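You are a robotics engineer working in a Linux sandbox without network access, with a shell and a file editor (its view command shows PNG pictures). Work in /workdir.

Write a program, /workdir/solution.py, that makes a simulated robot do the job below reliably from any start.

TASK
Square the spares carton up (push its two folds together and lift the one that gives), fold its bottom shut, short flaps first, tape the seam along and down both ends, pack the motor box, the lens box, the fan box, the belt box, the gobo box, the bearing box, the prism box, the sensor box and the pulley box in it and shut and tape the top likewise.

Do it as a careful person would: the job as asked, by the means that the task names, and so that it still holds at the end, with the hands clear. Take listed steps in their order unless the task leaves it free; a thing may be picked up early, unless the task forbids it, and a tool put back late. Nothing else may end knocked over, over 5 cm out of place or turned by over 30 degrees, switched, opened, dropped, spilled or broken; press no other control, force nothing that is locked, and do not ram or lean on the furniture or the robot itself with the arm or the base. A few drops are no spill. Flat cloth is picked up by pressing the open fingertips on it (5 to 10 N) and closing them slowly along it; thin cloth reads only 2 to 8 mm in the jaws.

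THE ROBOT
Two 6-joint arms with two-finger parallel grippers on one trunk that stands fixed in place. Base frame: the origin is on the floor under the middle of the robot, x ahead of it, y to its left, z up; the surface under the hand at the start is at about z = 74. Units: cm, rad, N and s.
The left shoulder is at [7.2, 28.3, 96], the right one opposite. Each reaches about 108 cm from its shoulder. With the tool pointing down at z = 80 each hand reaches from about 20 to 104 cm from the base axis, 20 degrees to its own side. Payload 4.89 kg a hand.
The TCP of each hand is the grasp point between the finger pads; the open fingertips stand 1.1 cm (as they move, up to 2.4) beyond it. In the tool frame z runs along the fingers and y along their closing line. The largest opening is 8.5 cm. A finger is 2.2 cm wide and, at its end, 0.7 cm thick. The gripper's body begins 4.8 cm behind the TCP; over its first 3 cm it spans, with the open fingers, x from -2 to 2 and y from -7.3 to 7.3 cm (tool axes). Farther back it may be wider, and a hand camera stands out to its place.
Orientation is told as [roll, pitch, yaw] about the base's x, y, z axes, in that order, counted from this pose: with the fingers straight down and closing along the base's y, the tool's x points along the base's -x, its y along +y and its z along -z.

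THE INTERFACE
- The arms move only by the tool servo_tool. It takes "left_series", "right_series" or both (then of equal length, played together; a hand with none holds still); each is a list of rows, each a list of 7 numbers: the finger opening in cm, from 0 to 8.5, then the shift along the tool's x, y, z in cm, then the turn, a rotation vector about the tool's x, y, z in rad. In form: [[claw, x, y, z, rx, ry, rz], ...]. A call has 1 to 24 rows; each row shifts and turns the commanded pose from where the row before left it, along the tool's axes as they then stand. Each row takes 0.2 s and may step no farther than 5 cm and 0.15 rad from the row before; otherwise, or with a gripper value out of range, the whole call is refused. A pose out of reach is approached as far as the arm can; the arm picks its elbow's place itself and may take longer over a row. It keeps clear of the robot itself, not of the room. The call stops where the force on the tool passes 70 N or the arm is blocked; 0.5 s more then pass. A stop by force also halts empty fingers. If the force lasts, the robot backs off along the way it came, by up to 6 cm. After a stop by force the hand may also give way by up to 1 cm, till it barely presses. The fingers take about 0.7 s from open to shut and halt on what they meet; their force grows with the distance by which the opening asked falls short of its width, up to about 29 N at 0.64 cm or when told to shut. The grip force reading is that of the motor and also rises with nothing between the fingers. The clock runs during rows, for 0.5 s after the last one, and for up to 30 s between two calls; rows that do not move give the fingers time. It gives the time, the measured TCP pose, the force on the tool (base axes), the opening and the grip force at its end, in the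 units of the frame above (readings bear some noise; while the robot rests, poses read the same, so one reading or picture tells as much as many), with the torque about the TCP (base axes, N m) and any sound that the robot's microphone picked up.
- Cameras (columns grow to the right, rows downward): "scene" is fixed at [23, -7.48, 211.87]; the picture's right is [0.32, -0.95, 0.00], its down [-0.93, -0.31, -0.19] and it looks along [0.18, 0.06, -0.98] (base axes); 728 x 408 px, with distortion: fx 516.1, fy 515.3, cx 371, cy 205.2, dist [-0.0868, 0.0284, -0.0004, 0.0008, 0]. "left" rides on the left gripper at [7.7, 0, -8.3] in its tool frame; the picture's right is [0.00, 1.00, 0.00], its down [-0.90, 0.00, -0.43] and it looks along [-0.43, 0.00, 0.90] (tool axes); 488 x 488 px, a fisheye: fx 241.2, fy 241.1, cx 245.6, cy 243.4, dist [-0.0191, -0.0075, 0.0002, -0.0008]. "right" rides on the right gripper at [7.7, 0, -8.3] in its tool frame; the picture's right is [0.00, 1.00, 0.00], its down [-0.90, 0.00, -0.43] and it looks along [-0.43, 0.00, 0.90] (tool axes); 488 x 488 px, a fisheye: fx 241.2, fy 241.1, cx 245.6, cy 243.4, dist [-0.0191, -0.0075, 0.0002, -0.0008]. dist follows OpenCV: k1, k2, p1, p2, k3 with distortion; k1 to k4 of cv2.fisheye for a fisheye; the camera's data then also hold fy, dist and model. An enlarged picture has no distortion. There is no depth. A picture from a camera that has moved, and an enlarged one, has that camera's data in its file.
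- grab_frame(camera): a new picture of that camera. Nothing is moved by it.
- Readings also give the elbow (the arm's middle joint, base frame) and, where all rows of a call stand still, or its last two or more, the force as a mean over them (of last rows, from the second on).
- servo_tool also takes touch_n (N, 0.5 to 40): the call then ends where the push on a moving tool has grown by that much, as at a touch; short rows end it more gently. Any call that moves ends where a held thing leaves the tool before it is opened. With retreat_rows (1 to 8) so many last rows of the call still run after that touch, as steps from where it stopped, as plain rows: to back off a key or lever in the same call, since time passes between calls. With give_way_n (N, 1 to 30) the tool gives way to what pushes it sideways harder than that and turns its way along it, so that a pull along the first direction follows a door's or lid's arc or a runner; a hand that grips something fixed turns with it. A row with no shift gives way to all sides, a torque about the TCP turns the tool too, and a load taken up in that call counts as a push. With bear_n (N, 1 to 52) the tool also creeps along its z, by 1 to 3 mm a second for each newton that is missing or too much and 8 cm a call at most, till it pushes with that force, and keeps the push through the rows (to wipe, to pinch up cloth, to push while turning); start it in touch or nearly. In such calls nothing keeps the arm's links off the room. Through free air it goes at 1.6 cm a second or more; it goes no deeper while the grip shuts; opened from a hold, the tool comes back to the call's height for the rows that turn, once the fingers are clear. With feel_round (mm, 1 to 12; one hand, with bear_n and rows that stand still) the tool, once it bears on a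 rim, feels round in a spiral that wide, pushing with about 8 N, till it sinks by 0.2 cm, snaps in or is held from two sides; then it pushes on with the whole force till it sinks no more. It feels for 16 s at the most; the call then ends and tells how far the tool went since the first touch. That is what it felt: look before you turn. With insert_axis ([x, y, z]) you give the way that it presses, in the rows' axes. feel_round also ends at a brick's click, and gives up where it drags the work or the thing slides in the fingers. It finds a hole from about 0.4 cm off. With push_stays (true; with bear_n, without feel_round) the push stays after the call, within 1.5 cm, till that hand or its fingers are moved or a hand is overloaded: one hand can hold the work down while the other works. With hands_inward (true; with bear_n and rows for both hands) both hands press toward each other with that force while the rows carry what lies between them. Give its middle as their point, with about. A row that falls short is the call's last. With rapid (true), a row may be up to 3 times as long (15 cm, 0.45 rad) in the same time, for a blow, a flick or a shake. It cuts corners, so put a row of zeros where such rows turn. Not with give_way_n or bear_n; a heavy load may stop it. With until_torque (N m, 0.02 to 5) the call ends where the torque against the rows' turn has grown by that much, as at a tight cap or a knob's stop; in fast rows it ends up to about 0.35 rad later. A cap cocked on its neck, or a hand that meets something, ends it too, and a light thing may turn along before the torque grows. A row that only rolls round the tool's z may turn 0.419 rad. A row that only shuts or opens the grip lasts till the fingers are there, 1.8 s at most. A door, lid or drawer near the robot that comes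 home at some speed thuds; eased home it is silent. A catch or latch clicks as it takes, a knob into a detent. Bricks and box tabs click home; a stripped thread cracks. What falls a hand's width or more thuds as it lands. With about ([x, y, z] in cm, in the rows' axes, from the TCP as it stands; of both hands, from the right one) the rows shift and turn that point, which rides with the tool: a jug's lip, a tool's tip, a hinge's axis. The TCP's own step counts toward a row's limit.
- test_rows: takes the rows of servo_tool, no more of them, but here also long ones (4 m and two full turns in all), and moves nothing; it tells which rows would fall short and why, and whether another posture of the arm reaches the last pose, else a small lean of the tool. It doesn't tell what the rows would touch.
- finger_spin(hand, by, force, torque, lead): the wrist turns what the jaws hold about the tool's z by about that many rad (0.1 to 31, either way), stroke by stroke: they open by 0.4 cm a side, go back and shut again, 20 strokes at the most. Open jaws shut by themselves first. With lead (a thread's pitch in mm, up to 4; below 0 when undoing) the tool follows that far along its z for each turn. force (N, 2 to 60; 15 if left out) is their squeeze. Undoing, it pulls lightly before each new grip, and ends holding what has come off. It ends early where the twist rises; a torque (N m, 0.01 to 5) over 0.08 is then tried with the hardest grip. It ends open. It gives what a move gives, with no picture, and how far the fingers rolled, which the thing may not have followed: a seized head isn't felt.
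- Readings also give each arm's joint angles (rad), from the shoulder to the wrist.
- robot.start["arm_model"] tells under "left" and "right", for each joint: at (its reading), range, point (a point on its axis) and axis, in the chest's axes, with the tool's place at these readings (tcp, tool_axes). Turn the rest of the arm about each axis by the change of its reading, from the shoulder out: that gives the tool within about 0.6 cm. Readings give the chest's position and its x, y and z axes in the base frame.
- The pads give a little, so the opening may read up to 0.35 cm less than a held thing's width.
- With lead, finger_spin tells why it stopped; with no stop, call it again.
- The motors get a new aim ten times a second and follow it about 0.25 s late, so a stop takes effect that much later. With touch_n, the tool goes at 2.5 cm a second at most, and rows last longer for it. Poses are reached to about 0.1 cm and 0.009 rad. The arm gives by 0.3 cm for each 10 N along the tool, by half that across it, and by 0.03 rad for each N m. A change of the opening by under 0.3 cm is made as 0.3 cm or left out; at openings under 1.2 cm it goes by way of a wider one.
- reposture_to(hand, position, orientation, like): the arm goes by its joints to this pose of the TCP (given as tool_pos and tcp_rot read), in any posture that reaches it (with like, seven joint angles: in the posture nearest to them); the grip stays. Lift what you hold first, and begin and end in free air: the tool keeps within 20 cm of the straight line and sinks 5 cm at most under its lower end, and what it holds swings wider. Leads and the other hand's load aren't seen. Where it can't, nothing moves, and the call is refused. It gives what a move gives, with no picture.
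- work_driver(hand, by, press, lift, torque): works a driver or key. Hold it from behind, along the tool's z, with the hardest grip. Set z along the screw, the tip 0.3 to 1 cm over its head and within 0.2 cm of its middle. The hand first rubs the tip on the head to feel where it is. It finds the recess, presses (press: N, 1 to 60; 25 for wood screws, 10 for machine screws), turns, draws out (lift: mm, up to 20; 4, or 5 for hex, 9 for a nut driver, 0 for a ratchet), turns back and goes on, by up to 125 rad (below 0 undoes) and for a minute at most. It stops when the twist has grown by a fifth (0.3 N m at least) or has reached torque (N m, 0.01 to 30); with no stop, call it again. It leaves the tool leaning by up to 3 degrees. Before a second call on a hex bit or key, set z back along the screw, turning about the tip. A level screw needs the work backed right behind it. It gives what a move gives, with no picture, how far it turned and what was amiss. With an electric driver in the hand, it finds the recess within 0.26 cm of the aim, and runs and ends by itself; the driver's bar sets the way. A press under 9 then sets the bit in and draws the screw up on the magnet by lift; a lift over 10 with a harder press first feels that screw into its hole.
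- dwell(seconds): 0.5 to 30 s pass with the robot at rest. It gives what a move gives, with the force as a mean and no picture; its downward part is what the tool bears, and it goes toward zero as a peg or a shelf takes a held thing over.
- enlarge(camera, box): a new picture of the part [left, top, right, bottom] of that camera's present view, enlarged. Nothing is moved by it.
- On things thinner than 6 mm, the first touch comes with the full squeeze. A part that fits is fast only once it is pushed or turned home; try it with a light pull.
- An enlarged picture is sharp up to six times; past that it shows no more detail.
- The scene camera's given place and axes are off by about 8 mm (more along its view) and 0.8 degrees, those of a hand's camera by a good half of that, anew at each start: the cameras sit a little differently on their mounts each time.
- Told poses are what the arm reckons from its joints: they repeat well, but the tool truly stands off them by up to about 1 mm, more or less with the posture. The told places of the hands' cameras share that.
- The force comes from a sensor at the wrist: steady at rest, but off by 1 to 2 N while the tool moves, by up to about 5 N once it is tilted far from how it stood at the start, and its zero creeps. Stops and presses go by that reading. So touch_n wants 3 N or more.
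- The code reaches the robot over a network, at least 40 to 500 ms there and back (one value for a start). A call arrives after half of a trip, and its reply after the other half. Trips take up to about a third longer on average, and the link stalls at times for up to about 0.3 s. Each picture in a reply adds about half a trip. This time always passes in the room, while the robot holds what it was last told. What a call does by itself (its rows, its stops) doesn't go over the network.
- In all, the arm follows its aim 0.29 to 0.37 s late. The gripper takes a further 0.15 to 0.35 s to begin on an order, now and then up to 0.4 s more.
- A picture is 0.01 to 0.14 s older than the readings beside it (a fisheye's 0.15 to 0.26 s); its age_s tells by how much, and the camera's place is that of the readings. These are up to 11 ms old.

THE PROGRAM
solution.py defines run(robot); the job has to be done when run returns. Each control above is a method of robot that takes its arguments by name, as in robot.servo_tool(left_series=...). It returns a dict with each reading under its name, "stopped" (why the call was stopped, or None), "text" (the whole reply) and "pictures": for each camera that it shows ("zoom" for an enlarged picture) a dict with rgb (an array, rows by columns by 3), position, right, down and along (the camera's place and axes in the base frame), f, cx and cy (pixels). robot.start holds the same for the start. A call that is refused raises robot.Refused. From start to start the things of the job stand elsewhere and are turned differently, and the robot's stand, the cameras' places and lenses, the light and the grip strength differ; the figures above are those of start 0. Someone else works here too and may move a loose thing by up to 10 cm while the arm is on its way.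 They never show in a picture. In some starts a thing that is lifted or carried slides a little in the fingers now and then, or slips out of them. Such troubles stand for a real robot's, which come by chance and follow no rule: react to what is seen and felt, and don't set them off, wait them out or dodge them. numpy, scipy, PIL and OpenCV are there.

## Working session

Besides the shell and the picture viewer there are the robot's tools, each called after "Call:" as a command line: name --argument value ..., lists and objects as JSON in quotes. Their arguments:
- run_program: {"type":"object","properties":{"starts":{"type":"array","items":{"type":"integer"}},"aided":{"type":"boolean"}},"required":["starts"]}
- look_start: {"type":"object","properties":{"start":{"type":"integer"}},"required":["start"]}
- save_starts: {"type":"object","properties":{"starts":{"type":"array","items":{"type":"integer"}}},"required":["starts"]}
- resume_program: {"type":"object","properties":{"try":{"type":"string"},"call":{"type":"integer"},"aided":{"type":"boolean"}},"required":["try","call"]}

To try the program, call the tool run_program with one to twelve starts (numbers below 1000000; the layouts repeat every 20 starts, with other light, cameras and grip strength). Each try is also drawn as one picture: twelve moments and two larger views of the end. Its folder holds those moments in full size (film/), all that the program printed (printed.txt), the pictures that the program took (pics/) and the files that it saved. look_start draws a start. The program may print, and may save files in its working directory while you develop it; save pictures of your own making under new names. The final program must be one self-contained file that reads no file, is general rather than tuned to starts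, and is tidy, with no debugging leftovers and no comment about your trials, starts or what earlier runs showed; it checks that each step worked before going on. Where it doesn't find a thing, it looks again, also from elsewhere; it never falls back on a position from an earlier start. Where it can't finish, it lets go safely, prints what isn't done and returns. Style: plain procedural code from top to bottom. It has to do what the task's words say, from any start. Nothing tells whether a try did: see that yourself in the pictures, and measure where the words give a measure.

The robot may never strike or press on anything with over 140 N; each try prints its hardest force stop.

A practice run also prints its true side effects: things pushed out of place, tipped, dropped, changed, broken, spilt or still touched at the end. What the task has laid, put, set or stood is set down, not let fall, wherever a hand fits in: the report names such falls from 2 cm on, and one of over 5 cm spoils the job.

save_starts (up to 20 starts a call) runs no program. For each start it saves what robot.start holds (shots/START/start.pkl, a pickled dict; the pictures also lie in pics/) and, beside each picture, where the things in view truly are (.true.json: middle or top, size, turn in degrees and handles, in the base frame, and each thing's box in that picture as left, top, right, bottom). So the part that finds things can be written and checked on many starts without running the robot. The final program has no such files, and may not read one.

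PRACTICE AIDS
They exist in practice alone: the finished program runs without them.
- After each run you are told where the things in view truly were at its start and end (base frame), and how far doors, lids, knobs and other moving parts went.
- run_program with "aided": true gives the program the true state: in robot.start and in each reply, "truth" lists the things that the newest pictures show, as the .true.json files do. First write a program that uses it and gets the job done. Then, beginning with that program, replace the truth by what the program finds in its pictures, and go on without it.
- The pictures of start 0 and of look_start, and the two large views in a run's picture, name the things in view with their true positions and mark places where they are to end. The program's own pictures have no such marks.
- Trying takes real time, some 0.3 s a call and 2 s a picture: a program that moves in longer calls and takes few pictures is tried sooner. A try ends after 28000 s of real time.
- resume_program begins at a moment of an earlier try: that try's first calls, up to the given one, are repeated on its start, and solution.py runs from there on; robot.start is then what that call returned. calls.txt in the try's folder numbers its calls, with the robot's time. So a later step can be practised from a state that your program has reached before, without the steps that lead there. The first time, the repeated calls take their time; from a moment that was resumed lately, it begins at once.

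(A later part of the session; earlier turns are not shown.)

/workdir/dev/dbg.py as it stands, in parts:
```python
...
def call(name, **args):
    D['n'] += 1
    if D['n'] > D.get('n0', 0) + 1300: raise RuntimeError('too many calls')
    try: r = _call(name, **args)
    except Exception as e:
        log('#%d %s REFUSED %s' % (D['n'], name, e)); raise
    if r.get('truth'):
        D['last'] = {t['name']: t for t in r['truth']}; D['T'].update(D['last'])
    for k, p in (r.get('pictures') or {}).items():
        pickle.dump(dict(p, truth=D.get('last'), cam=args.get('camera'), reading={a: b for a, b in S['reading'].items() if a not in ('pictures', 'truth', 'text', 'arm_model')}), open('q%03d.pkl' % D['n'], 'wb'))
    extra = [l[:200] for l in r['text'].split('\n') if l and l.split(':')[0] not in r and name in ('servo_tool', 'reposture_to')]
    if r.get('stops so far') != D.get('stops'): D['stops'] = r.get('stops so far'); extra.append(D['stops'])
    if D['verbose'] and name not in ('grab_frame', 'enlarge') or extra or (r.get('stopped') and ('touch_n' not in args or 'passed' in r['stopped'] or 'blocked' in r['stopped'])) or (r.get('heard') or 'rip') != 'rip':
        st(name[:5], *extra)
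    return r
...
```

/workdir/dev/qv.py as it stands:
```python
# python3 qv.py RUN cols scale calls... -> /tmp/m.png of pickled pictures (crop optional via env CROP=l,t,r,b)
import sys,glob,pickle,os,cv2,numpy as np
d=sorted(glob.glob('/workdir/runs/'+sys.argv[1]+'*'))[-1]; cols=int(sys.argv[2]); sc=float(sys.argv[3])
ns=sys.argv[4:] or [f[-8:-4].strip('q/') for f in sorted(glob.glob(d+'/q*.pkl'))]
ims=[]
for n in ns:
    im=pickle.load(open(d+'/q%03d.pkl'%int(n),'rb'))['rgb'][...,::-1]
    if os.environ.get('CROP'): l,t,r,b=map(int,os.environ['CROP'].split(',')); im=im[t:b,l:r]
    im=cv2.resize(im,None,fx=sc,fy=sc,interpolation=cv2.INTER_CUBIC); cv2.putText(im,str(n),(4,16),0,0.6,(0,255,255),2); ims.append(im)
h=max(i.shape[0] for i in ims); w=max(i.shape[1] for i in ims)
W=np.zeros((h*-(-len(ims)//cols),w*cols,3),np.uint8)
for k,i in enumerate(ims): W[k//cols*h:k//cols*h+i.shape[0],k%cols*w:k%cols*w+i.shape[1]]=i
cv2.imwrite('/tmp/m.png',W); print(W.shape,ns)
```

```bash
cd /workdir/dev; cut -c1-250 ../runs/059_start5/log.txt
```

```text
== survey1 at #34 t58 mine [ 51.84 -30.03   9.72] true [44.2, -31.5, 74.2] 9.0 0 in [44.8, -35.6, 81.8] 9.0 bw=178
  pick('bearing', 0) #43 -> (np.float64(-52.580057175078764), 3.4)
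  lower(-55, 0, 3.4) #46 -> -0.045000000000001705
  pick('prism', 0) #56 -> (np.float64(-74.64492001322196), 4.0)
  lower(-55, 0, 4.0) #59 -> 0.07000000000000739
  pick('motor', 0) #69 -> (np.float64(-85.23134161901305), 4.6)
  lower(-55, 0, 4.6) #72 -> 0.09500000000001307
  pick('lens', 0) #82 -> (np.float64(-94.17825305762665), 4.2)
  lower(-55, 0, 4.2) #85 -> 0.03499999999999659
  pick('gobo', 0) #95 -> (np.float64(-24.244863137017944), 3.8)
  lower(-55, 0, 3.8) #98 -> 0.08500000000000796
  pick('sensor', 0) #108 -> (np.float64(-64.7672921103665), 3.2)
  lower(-55, 0, 3.2) #111 -> 0.18000000000000682
  pick('fan', 0) #121 -> (np.float64(-17.54866284203203), 4.5)
  lower(-55, 0, 4.5) #124 -> 0.04750000000001364
  pick('belt', 0) #134 -> (np.float64(-24.987295513146705), 5.2)
  lower(-55, 0, 5.2) #137 -> 0.11000000000001364
  look_at_flat() #145 -> [ 51.74 -30.28   9.05]
  close_in(13.3, 8) #149 -> 13.3
  look_at_flat(16,) #156 -> [ 49.96 -14.55 -48.  ]
  slide_flat() #156 -> None
  close_in(19.5, 8) #162 -> 19.248193717143778
#163 servo t331 L [42.   4.8 76.4] [ 0.4  0.9 -0.8] 0.0 R [ 48.2 -33.8  76.5] [-0.1 -1.2 -0.2] 0.0 stopped in row 23 (left hand): the force on the tool passed its limit at 70 N (the reading  1, the hardest at 70 N
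#167 grab_ t337 L [ 48.3  -5.5 105.3] [0.6 0.1 0.5] 0.0 R [ 48.4 -23.6 105.3] [ 0.5 -1.   0.3] 0.0   None
  look_at_flat(16,) #168 -> [ 45.18 -14.4  -80.41]
  slide_flat() #168 -> None
#169 servo t340 L [41.8  5.9 90.4] [ 1.1  0.9 -0.2] 0.0 R [ 48.6 -34.7  90.4] [0.1 0.5 0.3] 0.0   1, the hardest at 70 N
  close_in(19.5, 8) #173 -> 19.35610947260648
#178 grab_ t358 L [ 48.3  -5.5 105.3] [ 0.4  1.1 -0.2] 0.0 R [ 48.3 -23.6 105.2] [-0.1 -0.6  0.4] 0.0   None
  look_at_flat(16,) #179 -> [ 49.66 -14.71 -83.13]
  slide_flat() #179 -> None
== make_room1 at #179 t358 mine [ 49.66 -14.71 -83.13] true [48.7, -7.0, 74.2] -83.0 0 in [44.6, -7.6, 81.8] -83.0 bw=178
#180 servo t362 L [47.3  5.8 78.4] [0.4 0.9 0. ] 0.0 R [ 51.5 -30.5  77.8] [ 0.1 -0.6  0.6] 8.52   1, the hardest at 70 N
  push_folds(42, 0.6) #192 -> None
#196 grab_ t407 L [ 48.   -5.7 112.7] [ 0.5  1.8 -0.4] 0.0 R [ 48.  -24.2 112.8] [ 0.3 -0.4  0. ] 8.52   None
  look_at_carton() #197 -> 0
== square_up1 at #197 t407 mine [ 49.15  -7.92 -83.67] true [48.7, -5.8, 74.2] -83.0 0 in [44.6, -6.3, 81.8] -83.0 bw=110 lw=70 rw=70
#198 servo t410 L [ 47.1  10.4 101.7] [1.3 0.4 0.7] 6.03 R [ 51.2 -26.5 101.7] [ 0.1 -1.   0.9] 6.03   1, the hardest at 70 N
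  close_in(10.9, 14) #201 -> 10.66921272106105
== turn_carton1 at #206 t431 mine [ 50. -15. -87.] true [48.7, -5.8, 74.2] -83.0 0 in [45.6, -12.9, 81.8] -87.0 bw=110 lw=70 rw=70
#210 grab_ t435 L [ 48.4  -6.  112.6] [ 0.1  1.8 -0.8] 6.03 R [ 48.4 -24.  112.7] [-0.2 -0.9  0.4] 6.03   None
  look_at_carton() #211 -> 0
#212 servo t439 L [ 48.7   3.2 101.5] [ 1.4  1.3 -0.2] 6.03 R [ 50.5 -33.6 101.5] [ 0.6 -0.4  0.5] 6.03   1, the hardest at 70 N
  close_in(10.9, 14) #215 -> 10.709871881043723
== turn_carton2 at #221 t465 mine [ 50. -15. -87.] true [48.7, -5.8, 74.2] -83.0 0 in [50.0, -14.7, 90.6] -87.0 bw=110 lw=89 rw=89
#225 grab_ t469 L [ 48.4  -6.1 112.6] [-0.2  1.6 -1.3] 6.03 R [ 48.4 -23.9 112.7] [-0.1 -0.5  0.4] 6.03   None
  look_at_carton() #226 -> 1
#227 servo t472 L [ 49.1   0.8 101.6] [ 0.8  0.8 -0.5] 6.03 R [ 51.1 -30.7 101.6] [-0.2 -1.4  0.1] 6.03   1, the hardest at 70 N
  close_in(10.9, 14) #229 -> 10.9
== turn_carton3 at #234 t489 mine [ 50. -15. -55.] true [43.8, -19.5, 86.4] -55.0 90 in [50.0, -15.1, 90.6] -55.0 bw=110 lw=90 rw=90
#238 grab_ t494 L [ 48.5  -6.1 117.5] [ 0.7  1.2 -0.7] 6.03 R [ 48.4 -24.  117.6] [ 0.8 -0.6  0.3] 6.03   None
  look_at_carton() #239 -> 0
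== stand_carton1 at #239 t494 mine [ 50.16 -15.16 -55.12] true [43.8, -19.5, 86.4] -55.0 90 in [50.0, -15.1, 90.6] -55.0 bw=110 lw=90 rw=90
#240 servo t498 L [ 47.1  -6.6 104.9] [1.  1.1 0.1] 8.52 R [ 61.1 -26.8 105.2] [-0.2 -1.6  0.9] 0.0   1, the hardest at 70 N
== fold_short_flaps1 at #243 t507 mine [ 50.16 -15.16 -55.12] true [44.2, -19.9, 86.4] -55.0 90 in [50.5, -15.5, 90.6] -55.0 bw=92 lbf=92 lw=90 rbf=92 rw=88
  press('right', 22) #247 -> -0.15870987890367805
  press('left', 26) #253 -> -0.20969580678282362
== fold_long_flaps1 at #254 t535 mine [ 50.16 -15.16 -55.12] true [44.9, -19.4, 86.4] -55.0 90 in [51.2, -15.0, 90.6] -55.0 bbf=90 bw=92 fbf=90 lbf=90 lw=88 rbf=90 rw=88
     -> True 
#258 grab_ t540 L [46.2 -9.7 92.3] [-3.5  2.4 18.6] 7.71 R [ 57.  -24.8 113.2] [-0.6 -1.7  0.6] 0.0   None
#259 servo t542 L [46.2 -9.7 92.3] [-3.2  2.3 18. ] 7.71 R [ 46.1 -26.3 113.1] [0.1 0.1 0.6] 0.0   1, the hardest at 70 N
#261 grab_ t544 L [46.2 -9.7 92.3] [-3.3  2.4 18.3] 7.71 R [ 46.1 -26.2 113.1] [ 0.4 -0.4  0.6] 0.0   None
  look_at_carton() #261 -> 0
#262 servo t546 L [46.2 -9.7 92.3] [-3.3  2.4 18.2] 7.71 R [ 46.1 -26.2 113.1] [-0.3  0.5  0.3] 0.0   1, the hardest at 70 N
#265 grab_ t550 L [46.2 -9.7 92.3] [-3.3  2.3 18.3] 7.71 R [ 49.3 -65.7 103.8] [-0.2  1.1  0.5] 0.0   None
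#266 servo t554 L [46.2 -9.7 92.3] [-3.4  1.7 18. ] 7.71 R [ 56.7 -66.6 102.8] [-0.9  0.3  0.3] 0.0   1, the hardest at 70 N
#268 grab_ t555 L [46.2 -9.7 92.3] [-3.2  1.6 17.8] 7.71 R [ 56.7 -66.6 102.8] [-0.8  0.2  0.1] 0.0   None
  look_at_gun() #268 -> [ 53.05 -66.6   -2.01]
#269 servo t558 L [46.2 -9.7 92.3] [-3.2  2.2 17.8] 7.71 R [ 48.5 -68.   81.6] [-0.6  0.2  0.9] 6.0   1, the hardest at 70 N
== take_gun1 at #273 t571 mine [ 51.45 -15.19 -55.66] true [45.0, -19.4, 86.4] -55.0 90 in [51.3, -15.0, 90.6] -55.0 bbf=90 bw=92 fbf=90 lbf=90 lw=88 rbf=90 rw=88
  press('left', 26) #279 -> -2.279846517019384
     roll #292 2.19 11.3,-7.2@110:0.2/1.9 11.3,-7.2@110:0.6/1.6 11.3,-7.2@110:2.7/1.3 11.3,-7.2@110:5.0/1.2 11.3,-7.0@110:4.0/1.1 11.3,-6.3@110:4.2/1.1 11.3,-5.0@110:4.5/1.0 11.3,-3.5@110:3.7/0.9r 11.3,-2.0@110:5.3/0.9r 11.3,-0.5@110:4.4/0.9 11.3,0.6
     roll #304 2.19 10.6,0.0@70:0.1/1.9 10.6,0.0@70:-0.2/1.6 10.6,0.0@70:0.2/1.3 10.6,0.0@70:-0.1/1.0 10.6,0.0@70:7.6/0.9r 10.4,0.0@70:7.2/0.9 10.0,0.0@70:8.0/0.8 9.0,0.0@70:7.0/0.8 8.0,0.0@70:9.9/0.8r
#305 servo t618 L [47.4 -9.6 97.5] [ 0.8  1.1 -0.5] 7.08 R [ 54.3 -18.9 111.1] [ 1.3 -0.1 -0.4] 2.19 stopped in row 3 (left hand): the held thing left the tool; the commanded pose is now the  
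     roll #314 2.19 6.5,0.0@66:10.5/0.9r 4.5,0.0@66:9.4/0.9r 2.0,0.0@66:8.9/0.9r -0.5,0.0@66:9.6/0.9r -3.0,0.0@66:9.2/0.9r -5.5,0.0@66:8.9/0.9r -8.0,0.0@66:8.6/0.9r -9.5,0.0@66:8.1/0.8
     roll #316 2.19 -10.0,0.0@50:6.7/0.9r -10.0,0.0@30:4.8/0.9
  press('left', 28) #322 -> -0.10348225212027434
     roll #324 2.19 -11.0,0.0@30:3.1/0.8 -11.8,0.0@30:-0.4/0.5
     roll #341 2.19 -11.3,-1.0@5:0.3/2.0 -11.3,-1.0@5:0.3/1.7 -11.3,-1.0@5:0.6/1.4 -11.3,-1.0@5:1.1/1.1 -11.3,-1.0@5:3.2/0.9 -11.3,-1.3@5:3.9/0.8r -11.3,-1.7@5:5.1/0.8 -11.3,-2.2@5:2.8/0.8 -11.3,-2.8@5:5.4/0.8r -11.3,-3.5@6:3.9/0.8 -11.3,-4.2@9:5.0/0
#345 servo t683 L [ 54.9 -20.2  92.8] [-0.8  3.9 25. ] 7.44 R [ 39.1   3.  101.7] [-1.2  3.8 -2.8] 2.25  snap
     roll #345 2.25 -11.3,-6.3@25:2.3/0.7 -11.3,-6.3@35:3.6/0.7 -11.3,-6.3@44:4.2/0.7 -11.3,-6.3@48:5.0/0.8s
#347 servo t686 L [ 55.1 -20.   99.9] [ 0.   1.6 -0.2] 6.99 R [ 37.    6.1 100.7] [ 2.1 -0.6 -3.7] 2.25 stopped in row 4 (left hand): the held thing left the tool; the commanded pose is now the  
== tape_seam1 at #351 t698 mine [ 51.45 -15.19 -55.66] true [44.4, -19.9, 86.4] -55.0 90 in [50.7, -15.5, 90.6] -55.0 bbf=90 bw=92 fbf=90 lbf=90 lw=88 rbf=90 rw=88
== put_gun_back1 at #357 t715 mine [ 51.45 -15.19 -55.66] true [44.4, -19.9, 86.4] -55.0 90 in [50.7, -15.5, 90.6] -55.0 bbf=90 bw=92 fbf=90 lbf=90 lw=88 rbf=90 rw=88
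#361 grab_ t721 L [ 49.8  -6.2 114. ] [1.  1.2 0.5] 6.99 R [ 49.6 -24.2 113.9] [-0.9 -0.3  0.4] 6.09   None
  look_at_carton() #362 -> 0
#363 servo t725 L [ 42.5   1.8 102.7] [1.5 0.  0.9] 6.99 R [ 57.8 -33.5 102.7] [-0.1 -1.1  0.3] 6.09   1, the hardest at 70 N
#365 grab_ t726 L [ 42.4   1.9 102.7] [ 1.4 -0.3  0.9] 6.99 R [ 57.8 -33.5 102.7] [-0.1 -1.4  0.6] 6.09   None
#367 servo t728 L [ 42.4   1.9 106. ] [ 0.9  1.3 -0.2] 6.99 R [ 57.8 -33.4 105.9] [-0.3 -1.1  0.2] 6.09   1, the hardest at 70 N
== is_taped1 at #367 t728 mine [ 50.93 -15.71 -55.96] true [44.4, -19.9, 86.4] -55.0 90 in [50.7, -15.5, 90.6] -55.0 bbf=90 bw=92 fbf=90 lbf=90 lw=88 rbf=90 rw=88
     -> True [0.66 0.73 0.75 0.76 0.73 0.72 0.72 0.71 0.72 0.71 0.72 0.44 0.48 0.49 0.53 0.79 0.76 0.78 0.79]
  close_in(10.9, 14) #371 -> 10.794284638427346
== turn_carton4 at #376 t749 mine [ 50. -15. -87.] true [42.3, -15.4, 86.4] -85.0 90 in [49.9, -14.8, 90.6] -85.0 bbf=90 bw=92 fbf=90 lbf=90 lw=88 rbf=90 rw=88
#380 grab_ t753 L [ 48.4  -6.  114. ] [0.7 1.7 0.2] 6.0 R [ 48.3 -24.1 114.1] [-0.4 -0.3  0. ] 6.03   None
  look_at_carton() #381 -> 0
#382 servo t757 L [ 48.2   0.6 101.4] [1.  2.1 1.5] 6.0 R [ 50.8 -30.9 101.5] [0.5 0.  0.3] 6.03   1, the hardest at 70 N
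  close_in(10.9, 14) #385 -> 10.81872328635266
#386 servo t768 L [49.5 -1.6 91. ] [-0.3  2.1  1.2] 6.03 R [ 51.2 -28.4  91. ] [-0.5 -4.1 -0.3] 6.09 stopped in row 21 (left hand): the held thing left the tool; the commanded pose is now the 
== turn_carton5 at #391 t781 mine [ 50. -15. -87.] true [50.2, -14.7, 89.5] -87.0 180 in [54.4, -14.4, 81.9] -87.0 bbf=90 bw=92 fbf=90 lbf=90 lw=88 rbf=90 rw=88
#395 grab_ t785 L [ 48.4  -6.1 114. ] [0.5 1.1 0.3] 6.0 R [ 48.4 -24.1 114.1] [-0.6 -0.7 -0.1] 6.03   None
  look_at_carton() #396 -> 1
#397 servo t789 L [ 48.8   0.7 101.5] [0.9 1.9 0.5] 6.0 R [ 50.6 -30.8 101.5] [ 0.7 -0.2  0.2] 6.03   1, the hardest at 70 N
  close_in(10.9, 14) #399 -> 10.9
== turn_carton6 at #405 t812 mine [ 50. -15. -87.] true [57.8, -14.4, 79.0] -87.0 90 in [50.1, -14.8, 74.8] -87.0 bbf=90 bw=92 fbf=90 lbf=90 lw=88 rbf=90 rw=88
#409 grab_ t817 L [ 48.3  -5.9 113.2] [0.1 1.8 0.2] 6.0 R [ 48.4 -24.  113.2] [-0.8 -0.5 -0.1] 6.03   None
  look_at_carton() #410 -> 1
#411 servo t820 L [ 49.5   1.  101.7] [1.2 0.5 1.2] 6.0 R [ 50.9 -30.7 101.6] [ 0.1 -0.8  0.2] 6.03   1, the hardest at 70 N
  close_in(10.9, 14) #414 -> 10.776178964217532
== turn_carton7 at #419 t839 mine [ 50. -15. -55.] true [56.2, -10.6, 79.0] -56.0 90 in [49.8, -14.9, 74.8] -56.0 bbf=90 bw=92 fbf=90 lbf=90 lw=88 rbf=90 rw=88
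#423 grab_ t844 L [ 48.4  -6.  114. ] [0.1 1.5 0.3] 6.0 R [ 48.5 -24.  114.1] [-0.5 -0.4  0.2] 6.03   None
  look_at_carton() #424 -> 0
== stand_carton2 at #424 t844 mine [ 50.1  -15.01 -55.92] true [56.2, -10.6, 79.0] -56.0 90 in [49.8, -14.9, 74.8] -56.0 bbf=90 bw=92 fbf=90 lbf=90 lw=88 rbf=90 rw=88
#425 servo t847 L [ 48.4  -6.  114. ] [0.3 0.9 0. ] 6.0 R [ 45.1 -42.  121.5] [-0.1 -0.6  0.1] 6.03   1, the hardest at 70 N
#427 grab_ t848 L [ 48.4  -6.  114. ] [ 0.3  0.6 -0.2] 6.0 R [ 45.1 -42.1 121.5] [ 0.1 -0.1  0.1] 6.03   None
#428 servo t851 L [63.5  8.3 95.3] [0.4 0.8 0.3] 6.0 R [ 45.1 -42.1 121.5] [ 0.  -0.8 -0.1] 6.03   1, the hardest at 70 N
#430 grab_ t852 L [63.5  8.3 95.2] [0.7 0.5 1.2] 6.0 R [ 45.1 -42.1 121.5] [-0.5 -0.9 -0.5] 6.03   None
#431 servo t855 L [59.4 14.  81.4] [-0.5  0.1  0.1] 7.2 R [ 45.1 -42.1 121.5] [-0.3 -0.9  0.1] 6.03   1, the hardest at 70 N
  pick('motor', -26) #434 -> (np.float64(-55.66565965689392), 4.6)
#439 grab_ t869 L [ 47.6 -11.4  96.8] [ 0.4 -0.4 -2. ] 4.59 R [ 45.1 -42.1 121.5] [-0.1 -0.7 -0.1] 6.03   None
#440 servo t871 L [ 47.6 -11.4  95.9] [ 0.3  0.1 -1.8] 4.59 R [ 45.1 -42.1 121.5] [-0.2 -0.4  0.1] 6.03   1, the hardest at 70 N
  lower(np.float64(-55.91737070242797), -26, 4.6, 0.9) #443 -> 0.6742152346848371
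== put_in1 at #446 t888 mine [ 50.1  -15.01 -55.92] true [56.2, -10.6, 79.0] -56.0 90 in [49.8, -14.9, 74.8] -56.0 bbf=90 bw=92 fbf=90 lbf=90 lw=88 rbf=90 rw=88
     -> True 
#449 grab_ t892 L [59.4 16.  94.8] [ 0.3 -0.3  0.4] 5.91 R [ 45.1 -42.1 121.5] [-0.3 -0.8  0.4] 6.03   None
#450 servo t894 L [55.1 22.1 81.2] [0.  1.3 0.3] 6.84 R [ 45.1 -42.1 121.5] [-0.6 -0.6  0.2] 6.03   1, the hardest at 70 N
  pick('lens', -7) #453 -> (np.float64(-55.529412274579954), 4.2)
#458 grab_ t909 L [ 50.4 -15.4  96.8] [ 0.9  1.9 -0.3] 4.11 R [ 45.2 -42.2 121.4] [-0.6 -0.2  0.5] 6.03   None
#459 servo t911 L [ 50.4 -15.4  95.9] [ 0.3  1.  -0.1] 4.11 R [ 45.2 -42.1 121.4] [-0.8 -0.7  0.2] 6.03   1, the hardest at 70 N
  lower(np.float64(-55.91737070242797), -7, 4.2, 0.35) #462 -> 0.32335437977154413
== put_in2 at #465 t929 mine [ 50.1  -15.01 -55.92] true [56.2, -10.6, 79.0] -56.0 90 in [49.8, -14.9, 74.8] -56.0 bbf=90 bw=92 fbf=90 lbf=90 lw=88 rbf=90 rw=88
     -> True 
#468 grab_ t933 L [66.  21.1 94. ] [ 0.4  0.7 -0.2] 5.52 R [ 45.2 -42.1 121.4] [ 0.  -0.6  0.5] 6.03   None
#469 servo t936 L [61.3 27.7 81.2] [0.9 1.3 0.3] 7.11 R [ 45.3 -42.2 121.4] [-0.1 -1.   0. ] 6.03   1, the hardest at 70 N
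  pick('fan', 10) #472 -> (np.float64(-54.90267431593588), 4.5)
#477 grab_ t951 L [ 53.3 -19.6  96.7] [ 0.9  1.  -0.1] 4.47 R [ 45.2 -42.2 121.4] [-0.3 -0.6  0.2] 6.03   None
#478 servo t953 L [ 53.3 -19.6  95.7] [ 0.9  1.2 -0.2] 4.47 R [ 45.3 -42.1 121.4] [-0.3 -0.5  0.4] 6.03   1, the hardest at 70 N
  lower(np.float64(-55.91737070242797), 10, 4.5, 0.9) #481 -> 0.6509845028341914
== put_in3 at #484 t970 mine [ 50.1  -15.01 -55.92] true [56.2, -10.6, 79.0] -56.0 90 in [49.8, -14.9, 74.8] -56.0 bbf=90 bw=92 fbf=90 lbf=90 lw=88 rbf=90 rw=88
     -> True 
#487 grab_ t974 L [47.8 16.7 93.9] [0.5 0.8 0.2] 5.79 R [ 45.2 -42.1 121.4] [-0.4 -0.6  0. ] 6.03   None
#488 servo t977 L [43.3 23.1 81.2] [1.  1.9 0.5] 7.8 R [ 45.2 -42.2 121.4] [-0.2 -0.7  0.5] 6.03   1, the hardest at 70 N
  pick('belt', 10) #491 -> (np.float64(-55.5273233625482), 5.2)
#496 grab_ t992 L [ 53.2 -19.7  96.6] [-0.3  1.3 -0.4] 5.13 R [ 45.2 -42.1 121.4] [-0.1 -0.8  0.4] 6.03   None
#497 servo t993 L [ 53.3 -19.7  95.7] [0.7 1.  0.3] 5.13 R [ 45.2 -42.1 121.4] [ 0.  -0.6  0.4] 6.03   1, the hardest at 70 N
  lower(np.float64(-55.91737070242797), 10, 5.2, 0.9) #500 -> 3.261623452578192
== put_in4 at #503 t1009 mine [ 50.1  -15.01 -55.92] true [56.2, -10.6, 79.0] -56.0 90 in [49.8, -14.9, 74.8] -56.0 bbf=90 bw=92 fbf=90 lbf=90 lw=88 rbf=90 rw=88
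     -> True 
#506 grab_ t1013 L [73.2 16.3 93.6] [ 0.2 -0.2  0.7] 6.51 R [ 45.2 -42.1 121.4] [-0.1 -0.5  0.2] 6.03   None
#507 servo t1016 L [69.3 21.9 81.5] [ 0.3 -0.1  0.5] 6.51 R [ 45.2 -42.1 121.4] [ 0.1 -0.4 -0.1] 6.03   1, the hardest at 70 N
  pick('gobo', -26) #510 -> (np.float64(-55.36448123283151), 3.8)
#515 grab_ t1031 L [ 47.7 -11.4  96.9] [ 0.7  0.  -0.9] 3.84 R [ 45.2 -42.1 121.4] [-0.1 -1.   0.5] 6.03   None
#516 servo t1032 L [ 47.7 -11.4  95.9] [-0.2 -0.3 -0.2] 3.84 R [ 45.2 -42.1 121.4] [-0.1 -1.   0.1] 6.03   1, the hardest at 70 N
  lower(np.float64(-55.91737070242797), -26, 3.8, 0.9) #519 -> 4.3163599491289375
== put_in5 at #522 t1048 mine [ 50.1  -15.01 -55.92] true [56.2, -10.6, 79.0] -56.0 90 in [49.8, -14.9, 74.8] -56.0 bbf=90 bw=92 fbf=90 lbf=90 lw=88 rbf=90 rw=88
     -> True 
#525 grab_ t1052 L [71.3  8.4 94.5] [0.  0.8 0.6] 5.13 R [ 45.2 -42.1 121.4] [ 0.1 -0.7  0.2] 6.03   None
#526 servo t1055 L [67.  14.6 81.4] [1.  0.8 0.1] 6.0 R [ 45.2 -42.1 121.4] [-0.9 -0.9  0.3] 6.03   1, the hardest at 70 N
  pick('bearing', -7) #529 -> (np.float64(-55.160742887142305), 3.4)
#534 grab_ t1068 L [ 50.3 -15.5  96.8] [ 0.7  0.8 -1.3] 3.39 R [ 45.2 -42.1 121.4] [-0.4 -0.8  0.2] 6.03   None
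#535 servo t1070 L [ 50.3 -15.5  95.8] [ 0.7 -0.4 -0.4] 3.39 R [ 45.2 -42.1 121.4] [-0.1 -0.7 -0.1] 6.03   1, the hardest at 70 N
  lower(np.float64(-55.91737070242797), -7, 3.4, 0.35) #538 -> 3.5739506876402487
== put_in6 at #541 t1086 mine [ 50.1  -15.01 -55.92] true [56.2, -10.6, 79.0] -56.0 90 in [49.8, -14.9, 74.8] -56.0 bbf=90 bw=92 fbf=90 lbf=90 lw=88 rbf=90 rw=88
     -> True 
#544 grab_ t1090 L [45.4  8.3 94.6] [1.3 1.1 0.3] 4.68 R [ 45.2 -42.1 121.4] [-0.3 -0.5  0.2] 6.03   None
#545 servo t1092 L [40.6 14.8 81.4] [0.9 1.3 0.8] 6.6 R [ 45.2 -42.1 121.4] [-0.9 -0.9  0.1] 6.03   1, the hardest at 70 N
  pick('prism', 10) #548 -> (np.float64(-54.90267431593588), 4.0)
#553 grab_ t1107 L [ 53.2 -19.7  96.8] [ 1.3  1.8 -0.2] 3.99 R [ 45.2 -42.1 121.4] [-1.1 -0.5  0.3] 6.03   None
#554 servo t1108 L [ 53.3 -19.6  95.8] [ 1.2  0.4 -0.1] 3.99 R [ 45.2 -42.1 121.4] [-1.1 -0.5  0.6] 6.03   1, the hardest at 70 N
  lower(np.float64(-55.91737070242797), 10, 4.0, 0.9) #557 -> 5.294813824445626
== put_in7 at #560 t1123 mine [ 50.1  -15.01 -55.92] true [56.2, -10.6, 79.0] -56.0 90 in [49.8, -14.9, 74.8] -56.0 bbf=90 bw=92 fbf=90 lbf=90 lw=88 rbf=90 rw=88
     -> True 
#563 grab_ t1128 L [39.4 14.1 93.6] [0.8 0.7 0.8] 5.28 R [ 45.2 -42.1 121.4] [-0.6 -0.5 -0.1] 6.03   None
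#564 servo t1131 L [35.3 19.8 81.4] [ 0.5 -0.7  0.5] 5.79 R [ 45.2 -42.1 121.4] [-0.1 -0.5  0. ] 6.03   1, the hardest at 70 N
  pick('sensor', -26) #567 -> (np.float64(-55.68351727009849), 3.2)
#572 grab_ t1144 L [ 47.7 -11.3  96.9] [ 0.8 -0.2  0. ] 3.12 R [ 45.2 -42.1 121.4] [-0.3 -0.9  0.5] 6.03   None
#573 servo t1146 L [ 47.7 -11.3  95.9] [ 0.4 -0.2 -0.2] 3.12 R [ 45.2 -42.1 121.4] [-0.2 -1.1  0.3] 6.03   1, the hardest at 70 N
  lower(np.float64(-55.91737070242797), -26, 3.2, 0.9) #576 -> 6.175914217045488
== put_in8 at #579 t1161 mine [ 50.1  -15.01 -55.92] true [56.2, -10.6, 79.0] -56.0 90 in [49.8, -14.9, 74.8] -56.0 bbf=90 bw=92 fbf=90 lbf=90 lw=88 rbf=90 rw=88
     -> True 
#582 grab_ t1164 L [53.4 11.  94.2] [ 0.2  1.1 -0.2] 4.53 R [ 45.2 -42.1 121.4] [-0.7 -0.6 -0.2] 6.03   None
#583 servo t1167 L [49.  17.1 81.3] [0.9 1.3 0.6] 5.85 R [ 45.2 -42.1 121.4] [-0.7 -1.2  0.2] 6.03   1, the hardest at 70 N
  pick('pulley', -7) #586 -> (np.float64(-62.5802143093249), 3.2)
#591 grab_ t1181 L [ 50.4 -15.5  96.8] [ 1.5  1.8 -0.2] 3.21 R [ 45.2 -42.1 121.4] [-0.7 -0.9  0. ] 6.03   None
#592 servo t1183 L [ 50.3 -15.5  95.9] [ 1.2  0.6 -0.3] 3.21 R [ 45.2 -42.1 121.4] [-0.4 -0.8 -0.3] 6.03   1, the hardest at 70 N
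  lower(np.float64(-55.91737070242797), -7, 3.2, 0.35) #595 -> 6.269062495365617
== put_in9 at #598 t1198 mine [ 50.1  -15.01 -55.92] true [56.2, -10.6, 79.0] -56.0 90 in [49.8, -14.9, 74.8] -56.0 bbf=90 bw=92 fbf=90 lbf=90 lw=88 rbf=90 rw=88
     -> True 
== pack1 at #598 t1198 mine [ 50.1  -15.01 -55.92] true [56.2, -10.6, 79.0] -56.0 90 in [49.8, -14.9, 74.8] -56.0 bbf=90 bw=92 fbf=90 lbf=90 lw=88 rbf=90 rw=88
#602 grab_ t1203 L [ 48.3  -5.9 114. ] [ 1.5  1.1 -0.4] 4.47 R [ 48.5 -24.  114. ] [-1.  -0.4  0.3] 6.03   None
  look_at_carton() #603 -> 0
== stand_carton3 at #603 t1203 mine [ 50.1  -15.06 -55.93] true [56.2, -10.6, 79.0] -56.0 90 in [49.8, -14.9, 74.8] -56.0 bbf=90 bw=92 fbf=90 lbf=90 lw=88 rbf=90 rw=88
#604 servo t1206 L [46.9 -6.4 97.6] [1.7 1.8 0.6] 8.49 R [ 60.9 -26.9  98. ] [-1.3 -2.8 -0.2] 0.0   1, the hardest at 70 N
== fold_short_flaps2 at #607 t1216 mine [ 50.1  -15.06 -55.93] true [56.2, -10.6, 79.0] -56.0 90 in [49.8, -14.9, 74.8] -56.0 bbf=90 bw=92 fbf=90 lbf=90 ltf=91 lw=88 rbf=90 rtf=90 rw=88
  press('right', 22) #611 -> -0.3168541003079036
  press('left', 26) #617 -> -0.28642955524365243
== fold_long_flaps2 at #618 t1245 mine [ 50.1  -15.06 -55.93] true [56.2, -10.6, 79.0] -56.0 90 in [49.9, -14.9, 74.8] -56.0 bbf=90 btf=90 bw=92 fbf=90 ftf=82 lbf=90 ltf=90 lw=88 rbf=90 rtf=90 rw=88
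     -> True 
#622 grab_ t1250 L [45.9 -9.5 85.2] [-7.2  0.4 23.5] 7.77 R [ 57.  -24.8 109.6] [-1.1 -1.4 -0.1] 0.0   None
#623 servo t1253 L [45.9 -9.5 85.2] [-6.6  0.2 23. ] 7.77 R [ 46.1 -26.2 109.5] [-0.5 -0.2 -0.2] 0.0   1, the hardest at 70 N
#625 grab_ t1254 L [45.9 -9.5 85.2] [-6.9  0.2 23.1] 7.77 R [ 46.1 -26.2 109.5] [-0.3  0.2 -0.1] 0.0   None
  look_at_carton() #625 -> 0
#626 servo t1256 L [45.9 -9.5 85.2] [-6.7  0.4 23.2] 7.77 R [ 46.1 -26.2 109.5] [-0.3 -0.3 -0.2] 0.0   1, the hardest at 70 N
#629 grab_ t1260 L [45.9 -9.5 85.2] [-6.8  0.6 23.1] 7.77 R [ 49.4 -65.8 103.9] [-0.9  0.6 -0.2] 0.0   None
#630 servo t1264 L [45.9 -9.5 85.2] [-6.7 -0.1 23.3] 7.77 R [ 56.8 -66.7 102.7] [-1.9 -0.6 -0.3] 0.0   1, the hardest at 70 N
#632 grab_ t1265 L [45.9 -9.5 85.2] [-6.3 -0.2 23. ] 7.77 R [ 56.8 -66.7 102.7] [-2.2 -0.4 -0.5] 0.0   None
  look_at_gun() #632 -> [ 53.04 -66.48  -1.41]
#633 servo t1268 L [45.9 -9.6 85.2] [-7.8  1.4 23.3] 7.77 R [ 48.6 -68.   81.6] [-1.   0.2  0.2] 6.03   1, the hardest at 70 N
== take_gun2 at #638 t1282 mine [ 50.14 -15.11 -55.8 ] true [56.3, -10.6, 79.0] -56.0 90 in [49.9, -14.9, 74.8] -56.0 bbf=90 btf=90 bw=92 fbf=90 ftf=84 lbf=90 ltf=90 lw=88 rbf=90 rtf=90 rw=88
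  press('left', 26) #640 -> -0.4395579790220453
#649 servo t1300 L [45.9 -9.6 85. ] [-7.6 -2.1 23.3] 7.8 R [ 62.2 -32.7  95.9] [ 3.4 -3.8 -4.9] 2.19  snap, rip
     roll #649 2.19 11.3,-7.2@110:0.1/1.9 11.3,-7.2@110:0.3/1.6 11.3,-7.2@110:2.6/1.3 11.3,-7.2@110:3.5/1.1 11.3,-7.0@110:4.0/1.0 11.3,-6.3@110:4.1/0.9r 11.3,-5.0@110:4.2/0.9s
     roll #659 2.19 10.6,0.0@70:0.3/1.9 10.6,0.0@70:1.4/1.7 10.6,0.0@70:0.9/1.3 10.6,0.0@70:0.8/1.0 10.6,0.0@70:2.5/0.8 10.6,0.0@70:7.3/0.6r 10.4,0.0@70:9.2/0.6
#660 servo t1317 L [46.1 -9.4 90.5] [1.3 1.7 0.1] 6.96 R [ 54.2 -20.7 103.7] [ 0.9 -0.8  1.5] 2.19 stopped in row 3 (left hand): the held thing left the tool; the commanded pose is now the  
     roll #662 2.19 6.5,0.0@66:10.8/0.7r
#663 servo t1327 L [61.1  0.8 96.8] [1.  1.9 0.1] 6.96 R [ 39.1   1.3 101.1] [ 1.5 -1.3  1.7] 2.19  rip, rip, rip
     roll #663 2.19 -10.0,0.0@50:5.9/0.7r
  press('left', 28) #669 -> -0.2134794161566747
     roll #670 2.19 -11.0,0.0@30:4.9/0.7
     roll #679 2.19 -11.3,-1.0@5:0.6/2.0 -11.3,-1.0@5:0.4/1.7 -11.3,-1.0@5:0.4/1.4 -11.3,-1.0@5:0.7/1.1 -11.3,-1.0@5:5.2/0.9r -11.3,-1.3@5:5.4/0.9
#680 servo t1357 L [ 53.5 -20.1  85.4] [-2.7  6.2 25.6] 7.44 R [34.6  7.9 89.1] [ 0.   1.6 -3.9] 2.19  rip, snap, rip
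     roll #680 2.19 -11.3,-6.3@25:2.5/0.9r
#682 servo t1360 L [ 53.7 -20.   92.7] [0.8 1.4 0.1] 6.96 R [35.8  6.2 93.4] [ 0.8 -0.2 -4. ] 2.19 stopped in row 4 (left hand): the held thing left the tool; the commanded pose is now the  
#684 servo t1366 L [64.4  3.  96.7] [ 1.6  1.7 -0.1] 6.96 R [ 37.6   3.5 107.2] [ 0.7 -0.4 -4.3] 2.19  snap
== tape_seam2 at #686 t1372 mine [ 50.14 -15.11 -55.8 ] true [56.4, -10.6, 79.0] -56.0 90 in [50.0, -14.9, 74.8] -56.0 bbf=90 btf=90 bw=92 fbf=90 ftf=90 lbf=90 ltf=90 lw=88 rbf=90 rtf=90 rw=88
== put_gun_back2 at #691 t1390 mine [ 50.14 -15.11 -55.8 ] true [56.4, -10.6, 79.0] -56.0 90 in [50.0, -14.9, 74.8] -56.0 bbf=90 btf=90 bw=92 fbf=90 ftf=90 lbf=90 ltf=90 lw=88 rbf=90 rtf=90 rw=88
#695 grab_ t1396 L [ 48.5  -6.  110.4] [2.  1.3 0.3] 6.96 R [ 48.6 -24.2 110.6] [-0.9 -0.7  0.2] 6.09   None
  look_at_carton() #696 -> 0
#697 servo t1400 L [41.7  2.5 95.5] [1.2 1.4 1.4] 6.96 R [ 57.4 -32.9  95.6] [-1.5 -1.4  0.6] 6.09   1, the hardest at 70 N
#699 grab_ t1401 L [41.7  2.5 95.5] [1.1 1.5 1.8] 6.96 R [ 57.4 -32.8  95.6] [-1.1 -1.8  0.6] 6.09   None
#701 servo t1404 L [ 41.6   2.6 106. ] [1.  2.1 0.6] 6.96 R [ 57.3 -32.9 106.2] [-1.2 -2.   0. ] 6.09   1, the hardest at 70 N
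== is_taped2 at #701 t1404 mine [ 50.27 -15.04 -56.04] true [56.4, -10.6, 79.0] -56.0 90 in [50.0, -14.9, 74.8] -56.0 bbf=90 btf=90 bw=92 fbf=90 ftf=90 lbf=90 ltf=90 lw=88 rbf=90 rtf=90 rw=88
     -> True [0.7  0.65 0.56 0.42 0.35 0.38 0.52 0.64 0.71 0.72 0.76 0.74 0.81 0.81 0.87 0.81 0.78 0.77 0.76]
END #701
```

View /workdir/runs/059_start5/film.png

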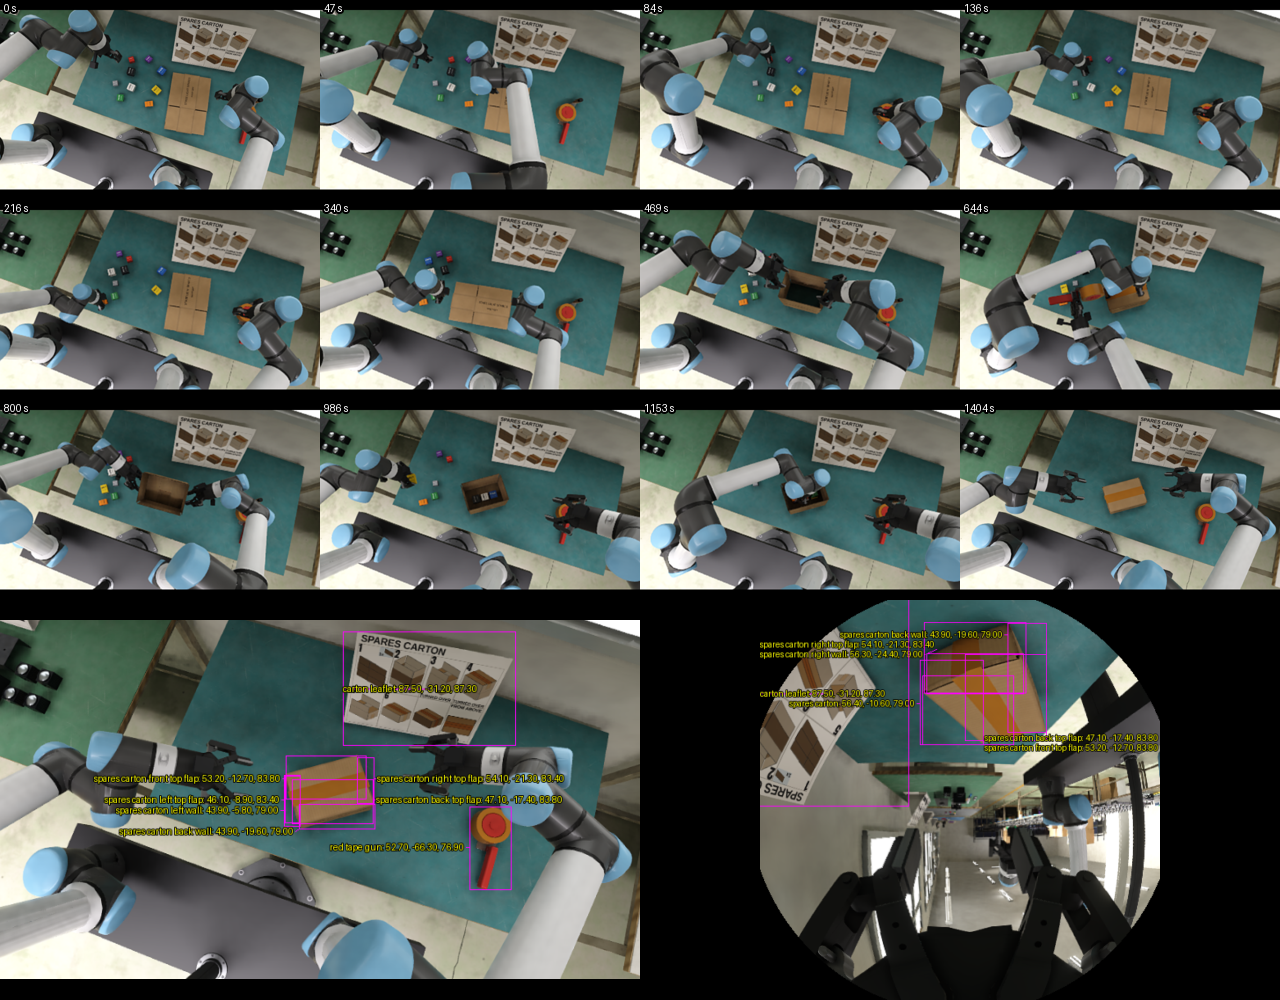

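```bash
cd /workdir/dev && sed -i "s/if r.get('stops so far') != D.get('stops')/if r.get('stops so far') and r.get('stops so far') != D.get('stops')/" dbg.py; CROP=90,0,400,290 python3 qv.py 059_start5 4 1.3 365 366 699 700; grep -h "roll #\|press\|snap" ../runs/059_start1/log.txt ../runs/059_start3/log.txt | cut -c1-330
```

```text
(377, 1612, 3) ['365', '366', '699', '700']
  press('right', 22) #254 -> -0.18490526394167028
  press('left', 26) #260 -> -0.16445878427733843
  press('left', 26) #283 -> -0.4303859283051061
     roll #295 2.21 11.3,-7.2@110:0.4/1.9 11.3,-7.2@110:1.2/1.6 11.3,-7.2@110:3.8/1.4 11.3,-7.0@110:4.1/1.3 11.3,-6.3@110:4.8/1.3 11.3,-5.0@110:4.6/1.3 11.3,-3.5@110:4.4/1.2r 11.3,-2.0@110:5.2/1.2r 11.3,-0.5@110:4.5/1.2 11.3,0.6@110:0.3/1.0
     roll #307 2.21 10.6,0.0@70:1.4/2.0 10.6,0.0@70:2.1/1.7 10.6,0.0@70:0.8/1.3 10.6,0.0@70:1.2/1.0 10.6,0.0@70:7.1/0.9r 10.4,0.0@70:9.9/0.9 10.0,0.0@70:8.6/0.9 9.0,0.0@70:8.4/0.9 8.0,0.0@70:7.9/0.9r
     roll #317 2.21 6.5,0.0@66:13.1/1.0r 4.5,0.0@66:10.9/1.0r 2.0,0.0@66:10.1/1.1r -0.5,0.0@66:8.2/1.1r -3.0,0.0@66:9.1/1.1r -5.5,0.0@66:10.2/1.1r -8.0,0.0@66:7.9/1.1r -9.5,0.0@66:9.9/1.1
     roll #319 2.21 -10.0,0.0@50:6.5/1.2r -10.0,0.0@30:4.1/1.1
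  press('left', 28) #325 -> -0.07564525175579687
     roll #327 2.21 -11.0,0.0@30:5.1/1.1 -11.8,0.0@30:1.6/0.9
     roll #344 2.21 -11.3,-1.0@5:0.6/2.0 -11.3,-1.0@5:1.6/1.7 -11.3,-1.0@5:0.3/1.4 -11.3,-1.0@5:0.4/1.1 -11.3,-1.0@5:5.6/0.9r -11.3,-1.3@5:5.3/0.9 -11.3,-1.7@5:5.2/0.9 -11.3,-2.2@5:5.1/0.9 -11.3,-2.8@5:6.2/0.9r -11.3,-3.5@6:4.7/0.9 -11.3,-4.2@9:5.8/1.0r -11.3,-5.0@11:5.5/1.0 -11.3,-5.7@14:3.8/0.9 -11.3,-6.3@15:4.0/0.9
#348 servo t595 L [ 54.2 -20.   92.8] [-3.3  1.9 26.3] 7.24 R [ 38.5   3.4 101.5] [-0.7  3.3 -2.7] 2.21  snap
     roll #348 2.21 -11.3,-6.3@25:3.6/0.9 -11.3,-6.3@35:3.9/0.9 -11.3,-6.3@44:5.0/1.0 -11.3,-6.3@48:3.8/0.9s
  press('right', 22) #611 -> -0.3206038434126871
  press('left', 26) #618 -> -0.31678966890985394
  press('left', 26) #639 -> -0.3787861890826518
#647 servo t1132 L [45.9 -9.8 85.2] [-9.5 -2.4 23.9] 7.41 R [ 62.4 -33.   95.8] [ 2.8 -1.9 -3.7] 2.21  snap, rip
     roll #647 2.21 11.3,-7.2@110:-0.3/1.9 11.3,-7.2@110:0.1/1.6 11.3,-7.2@110:3.4/1.4 11.3,-7.0@110:4.0/1.3 11.3,-6.3@110:3.9/1.2r 11.3,-5.0@110:3.6/1.1s
     roll #657 2.21 10.6,0.0@70:0.3/1.9 10.6,0.0@70:0.6/1.6 10.6,0.0@70:0.0/1.3 10.6,0.0@70:1.0/1.0 10.6,0.0@70:1.6/0.8 10.6,0.0@70:10.1/0.7r 10.4,0.0@70:8.2/0.7
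     roll #660 2.21 6.5,0.0@66:13.8/0.8r
     roll #661 2.21 -10.0,0.0@50:6.3/0.9r
  press('left', 28) #668 -> -0.24684085824883514
     roll #669 2.21 -11.0,0.0@30:5.4/0.9
     roll #678 2.21 -11.3,-1.0@5:1.0/2.0 -11.3,-1.0@5:1.3/1.7 -11.3,-1.0@5:0.7/1.4 -11.3,-1.0@5:1.0/1.1 -11.3,-1.0@5:5.0/0.9r -11.3,-1.3@5:4.2/0.9
#679 servo t1184 L [ 53.5 -20.2  85.4] [-4.8  4.3 27.1] 7.31 R [34.3  7.7 88.9] [-4.1  4.8  0. ] 2.21  rip, snap, rip
     roll #679 2.21 -11.3,-6.3@25:5.9/0.9r
#683 servo t1192 L [64.2  3.1 96.7] [ 0.  -0.1 -0.4] 6.97 R [ 37.2   3.4 107.2] [ 1.   1.4 -0.8] 2.21  snap
  press('right', 22) #241 -> -0.1611200829876136
  press('left', 26) #247 -> -0.21230370466958154
  press('left', 26) #274 -> -2.1043889882967397
     roll #287 2.23 11.3,-7.2@110:-0.3/1.9 11.3,-7.2@110:0.4/1.6 11.3,-7.2@110:2.9/1.3 11.3,-7.2@110:4.2/1.1 11.3,-7.0@110:3.7/1.0 11.3,-6.3@110:3.8/0.9 11.3,-5.0@110:4.2/0.9 11.3,-3.5@110:4.6/0.8r 11.3,-2.0@110:3.5/0.7 11.3,-0.5@110:5.0/0.7r 11.3,0.6@110:1.8/0.5
     roll #298 2.21 10.6,0.0@70:0.5/1.9 10.6,0.0@70:0.2/1.6 10.6,0.0@70:0.4/1.3 10.6,0.0@70:4.8/1.1r 10.4,0.0@70:8.4/1.1 10.0,0.0@70:7.4/1.1 9.0,0.0@70:9.7/1.1 8.0,0.0@70:8.3/1.1r
     roll #308 2.21 6.5,0.0@66:10.5/1.1r 4.5,0.0@66:9.0/1.1r 2.0,0.0@66:9.7/1.2r -0.5,0.0@66:8.6/1.1r -3.0,0.0@66:8.5/1.1r -5.5,0.0@66:9.1/1.1r -8.0,0.0@66:8.7/1.1r -9.5,0.0@66:9.2/1.1
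     roll #310 2.21 -10.0,0.0@50:4.4/1.1r -10.0,0.0@30:5.1/1.1
  press('left', 28) #316 -> -0.08447551420663207
     roll #318 2.21 -11.0,0.0@30:4.5/1.1 -11.8,0.0@30:0.2/0.8
     roll #335 2.21 -11.3,-1.0@5:0.6/2.0 -11.3,-1.0@5:0.7/1.7 -11.3,-1.0@5:0.4/1.4 -11.3,-1.0@5:0.5/1.1 -11.3,-1.0@5:5.4/0.9r -11.3,-1.3@5:5.1/0.9 -11.3,-1.7@5:5.0/0.9 -11.3,-2.2@5:4.8/0.9r -11.3,-2.8@5:4.6/0.9 -11.3,-3.5@6:4.8/0.9 -11.3,-4.2@9:4.0/0.9r -11.3,-5.0@11:5.0/0.9 -11.3,-5.7@14:5.2/0.9 -11.3,-6.3@15:3.9/0.9
#339 servo t564 L [ 54.9 -20.   92.8] [-2.8  3.3 25.2] 7.37 R [ 39.1   3.3 101.6] [-2.3  4.7 -1.9] 2.23  snap
     roll #339 2.23 -11.3,-6.3@25:4.4/0.9 -11.3,-6.3@35:3.3/0.8 -11.3,-6.3@44:4.0/0.8 -11.3,-6.3@48:5.1/0.9s
  press('right', 22) #604 -> -0.3140215888752431
  press('left', 26) #610 -> -0.25435769112345463
  press('left', 26) #633 -> -0.4061828788984359
#641 servo t1089 L [45.8 -9.5 85.2] [-12.2   0.2  24.6] 7.51 R [ 62.2 -32.7  95.9] [ 2.6 -3.3 -3.8] 2.23  rip, snap, rip
     roll #641 2.23 11.3,-7.2@110:0.4/1.9 11.3,-7.2@110:2.0/1.6 11.3,-7.2@110:3.2/1.4 11.3,-7.0@110:3.8/1.3 11.3,-6.3@110:3.3/1.1 11.3,-5.0@110:4.3/1.1r
     roll #650 2.21 10.6,0.0@70:-0.1/1.9 10.6,0.0@70:0.2/1.6 10.6,0.0@70:0.3/1.3 10.6,0.0@70:1.8/1.1 10.6,0.0@70:7.9/0.9r 10.4,0.0@70:7.0/0.9
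     roll #653 2.21 6.5,0.0@66:10.6/0.9r
     roll #654 2.21 -10.0,0.0@50:5.4/0.9r
  press('left', 28) #660 -> -0.26347941615667186
     roll #661 2.21 -11.0,0.0@30:3.3/0.8
     roll #670 2.21 -11.3,-1.0@5:0.1/2.0 -11.3,-1.0@5:-0.1/1.7 -11.3,-1.0@5:-0.0/1.4 -11.3,-1.0@5:-0.3/1.1 -11.3,-1.0@5:6.5/0.9r -11.3,-1.3@5:6.1/0.9
#671 servo t1141 L [ 53.4 -20.   85.4] [-3.9  2.3 24.8] 7.44 R [34.3  8.2 89.1] [-2.1  4.2 -1.7] 2.23  rip, snap, rip
     roll #671 2.23 -11.3,-6.3@25:4.6/1.0r
#675 servo t1149 L [64.1  3.4 96.7] [-0.6  0.3  0.7] 7.03 R [ 37.3   3.7 107.2] [ 0.7  0.7 -3.7] 2.23  snap
```

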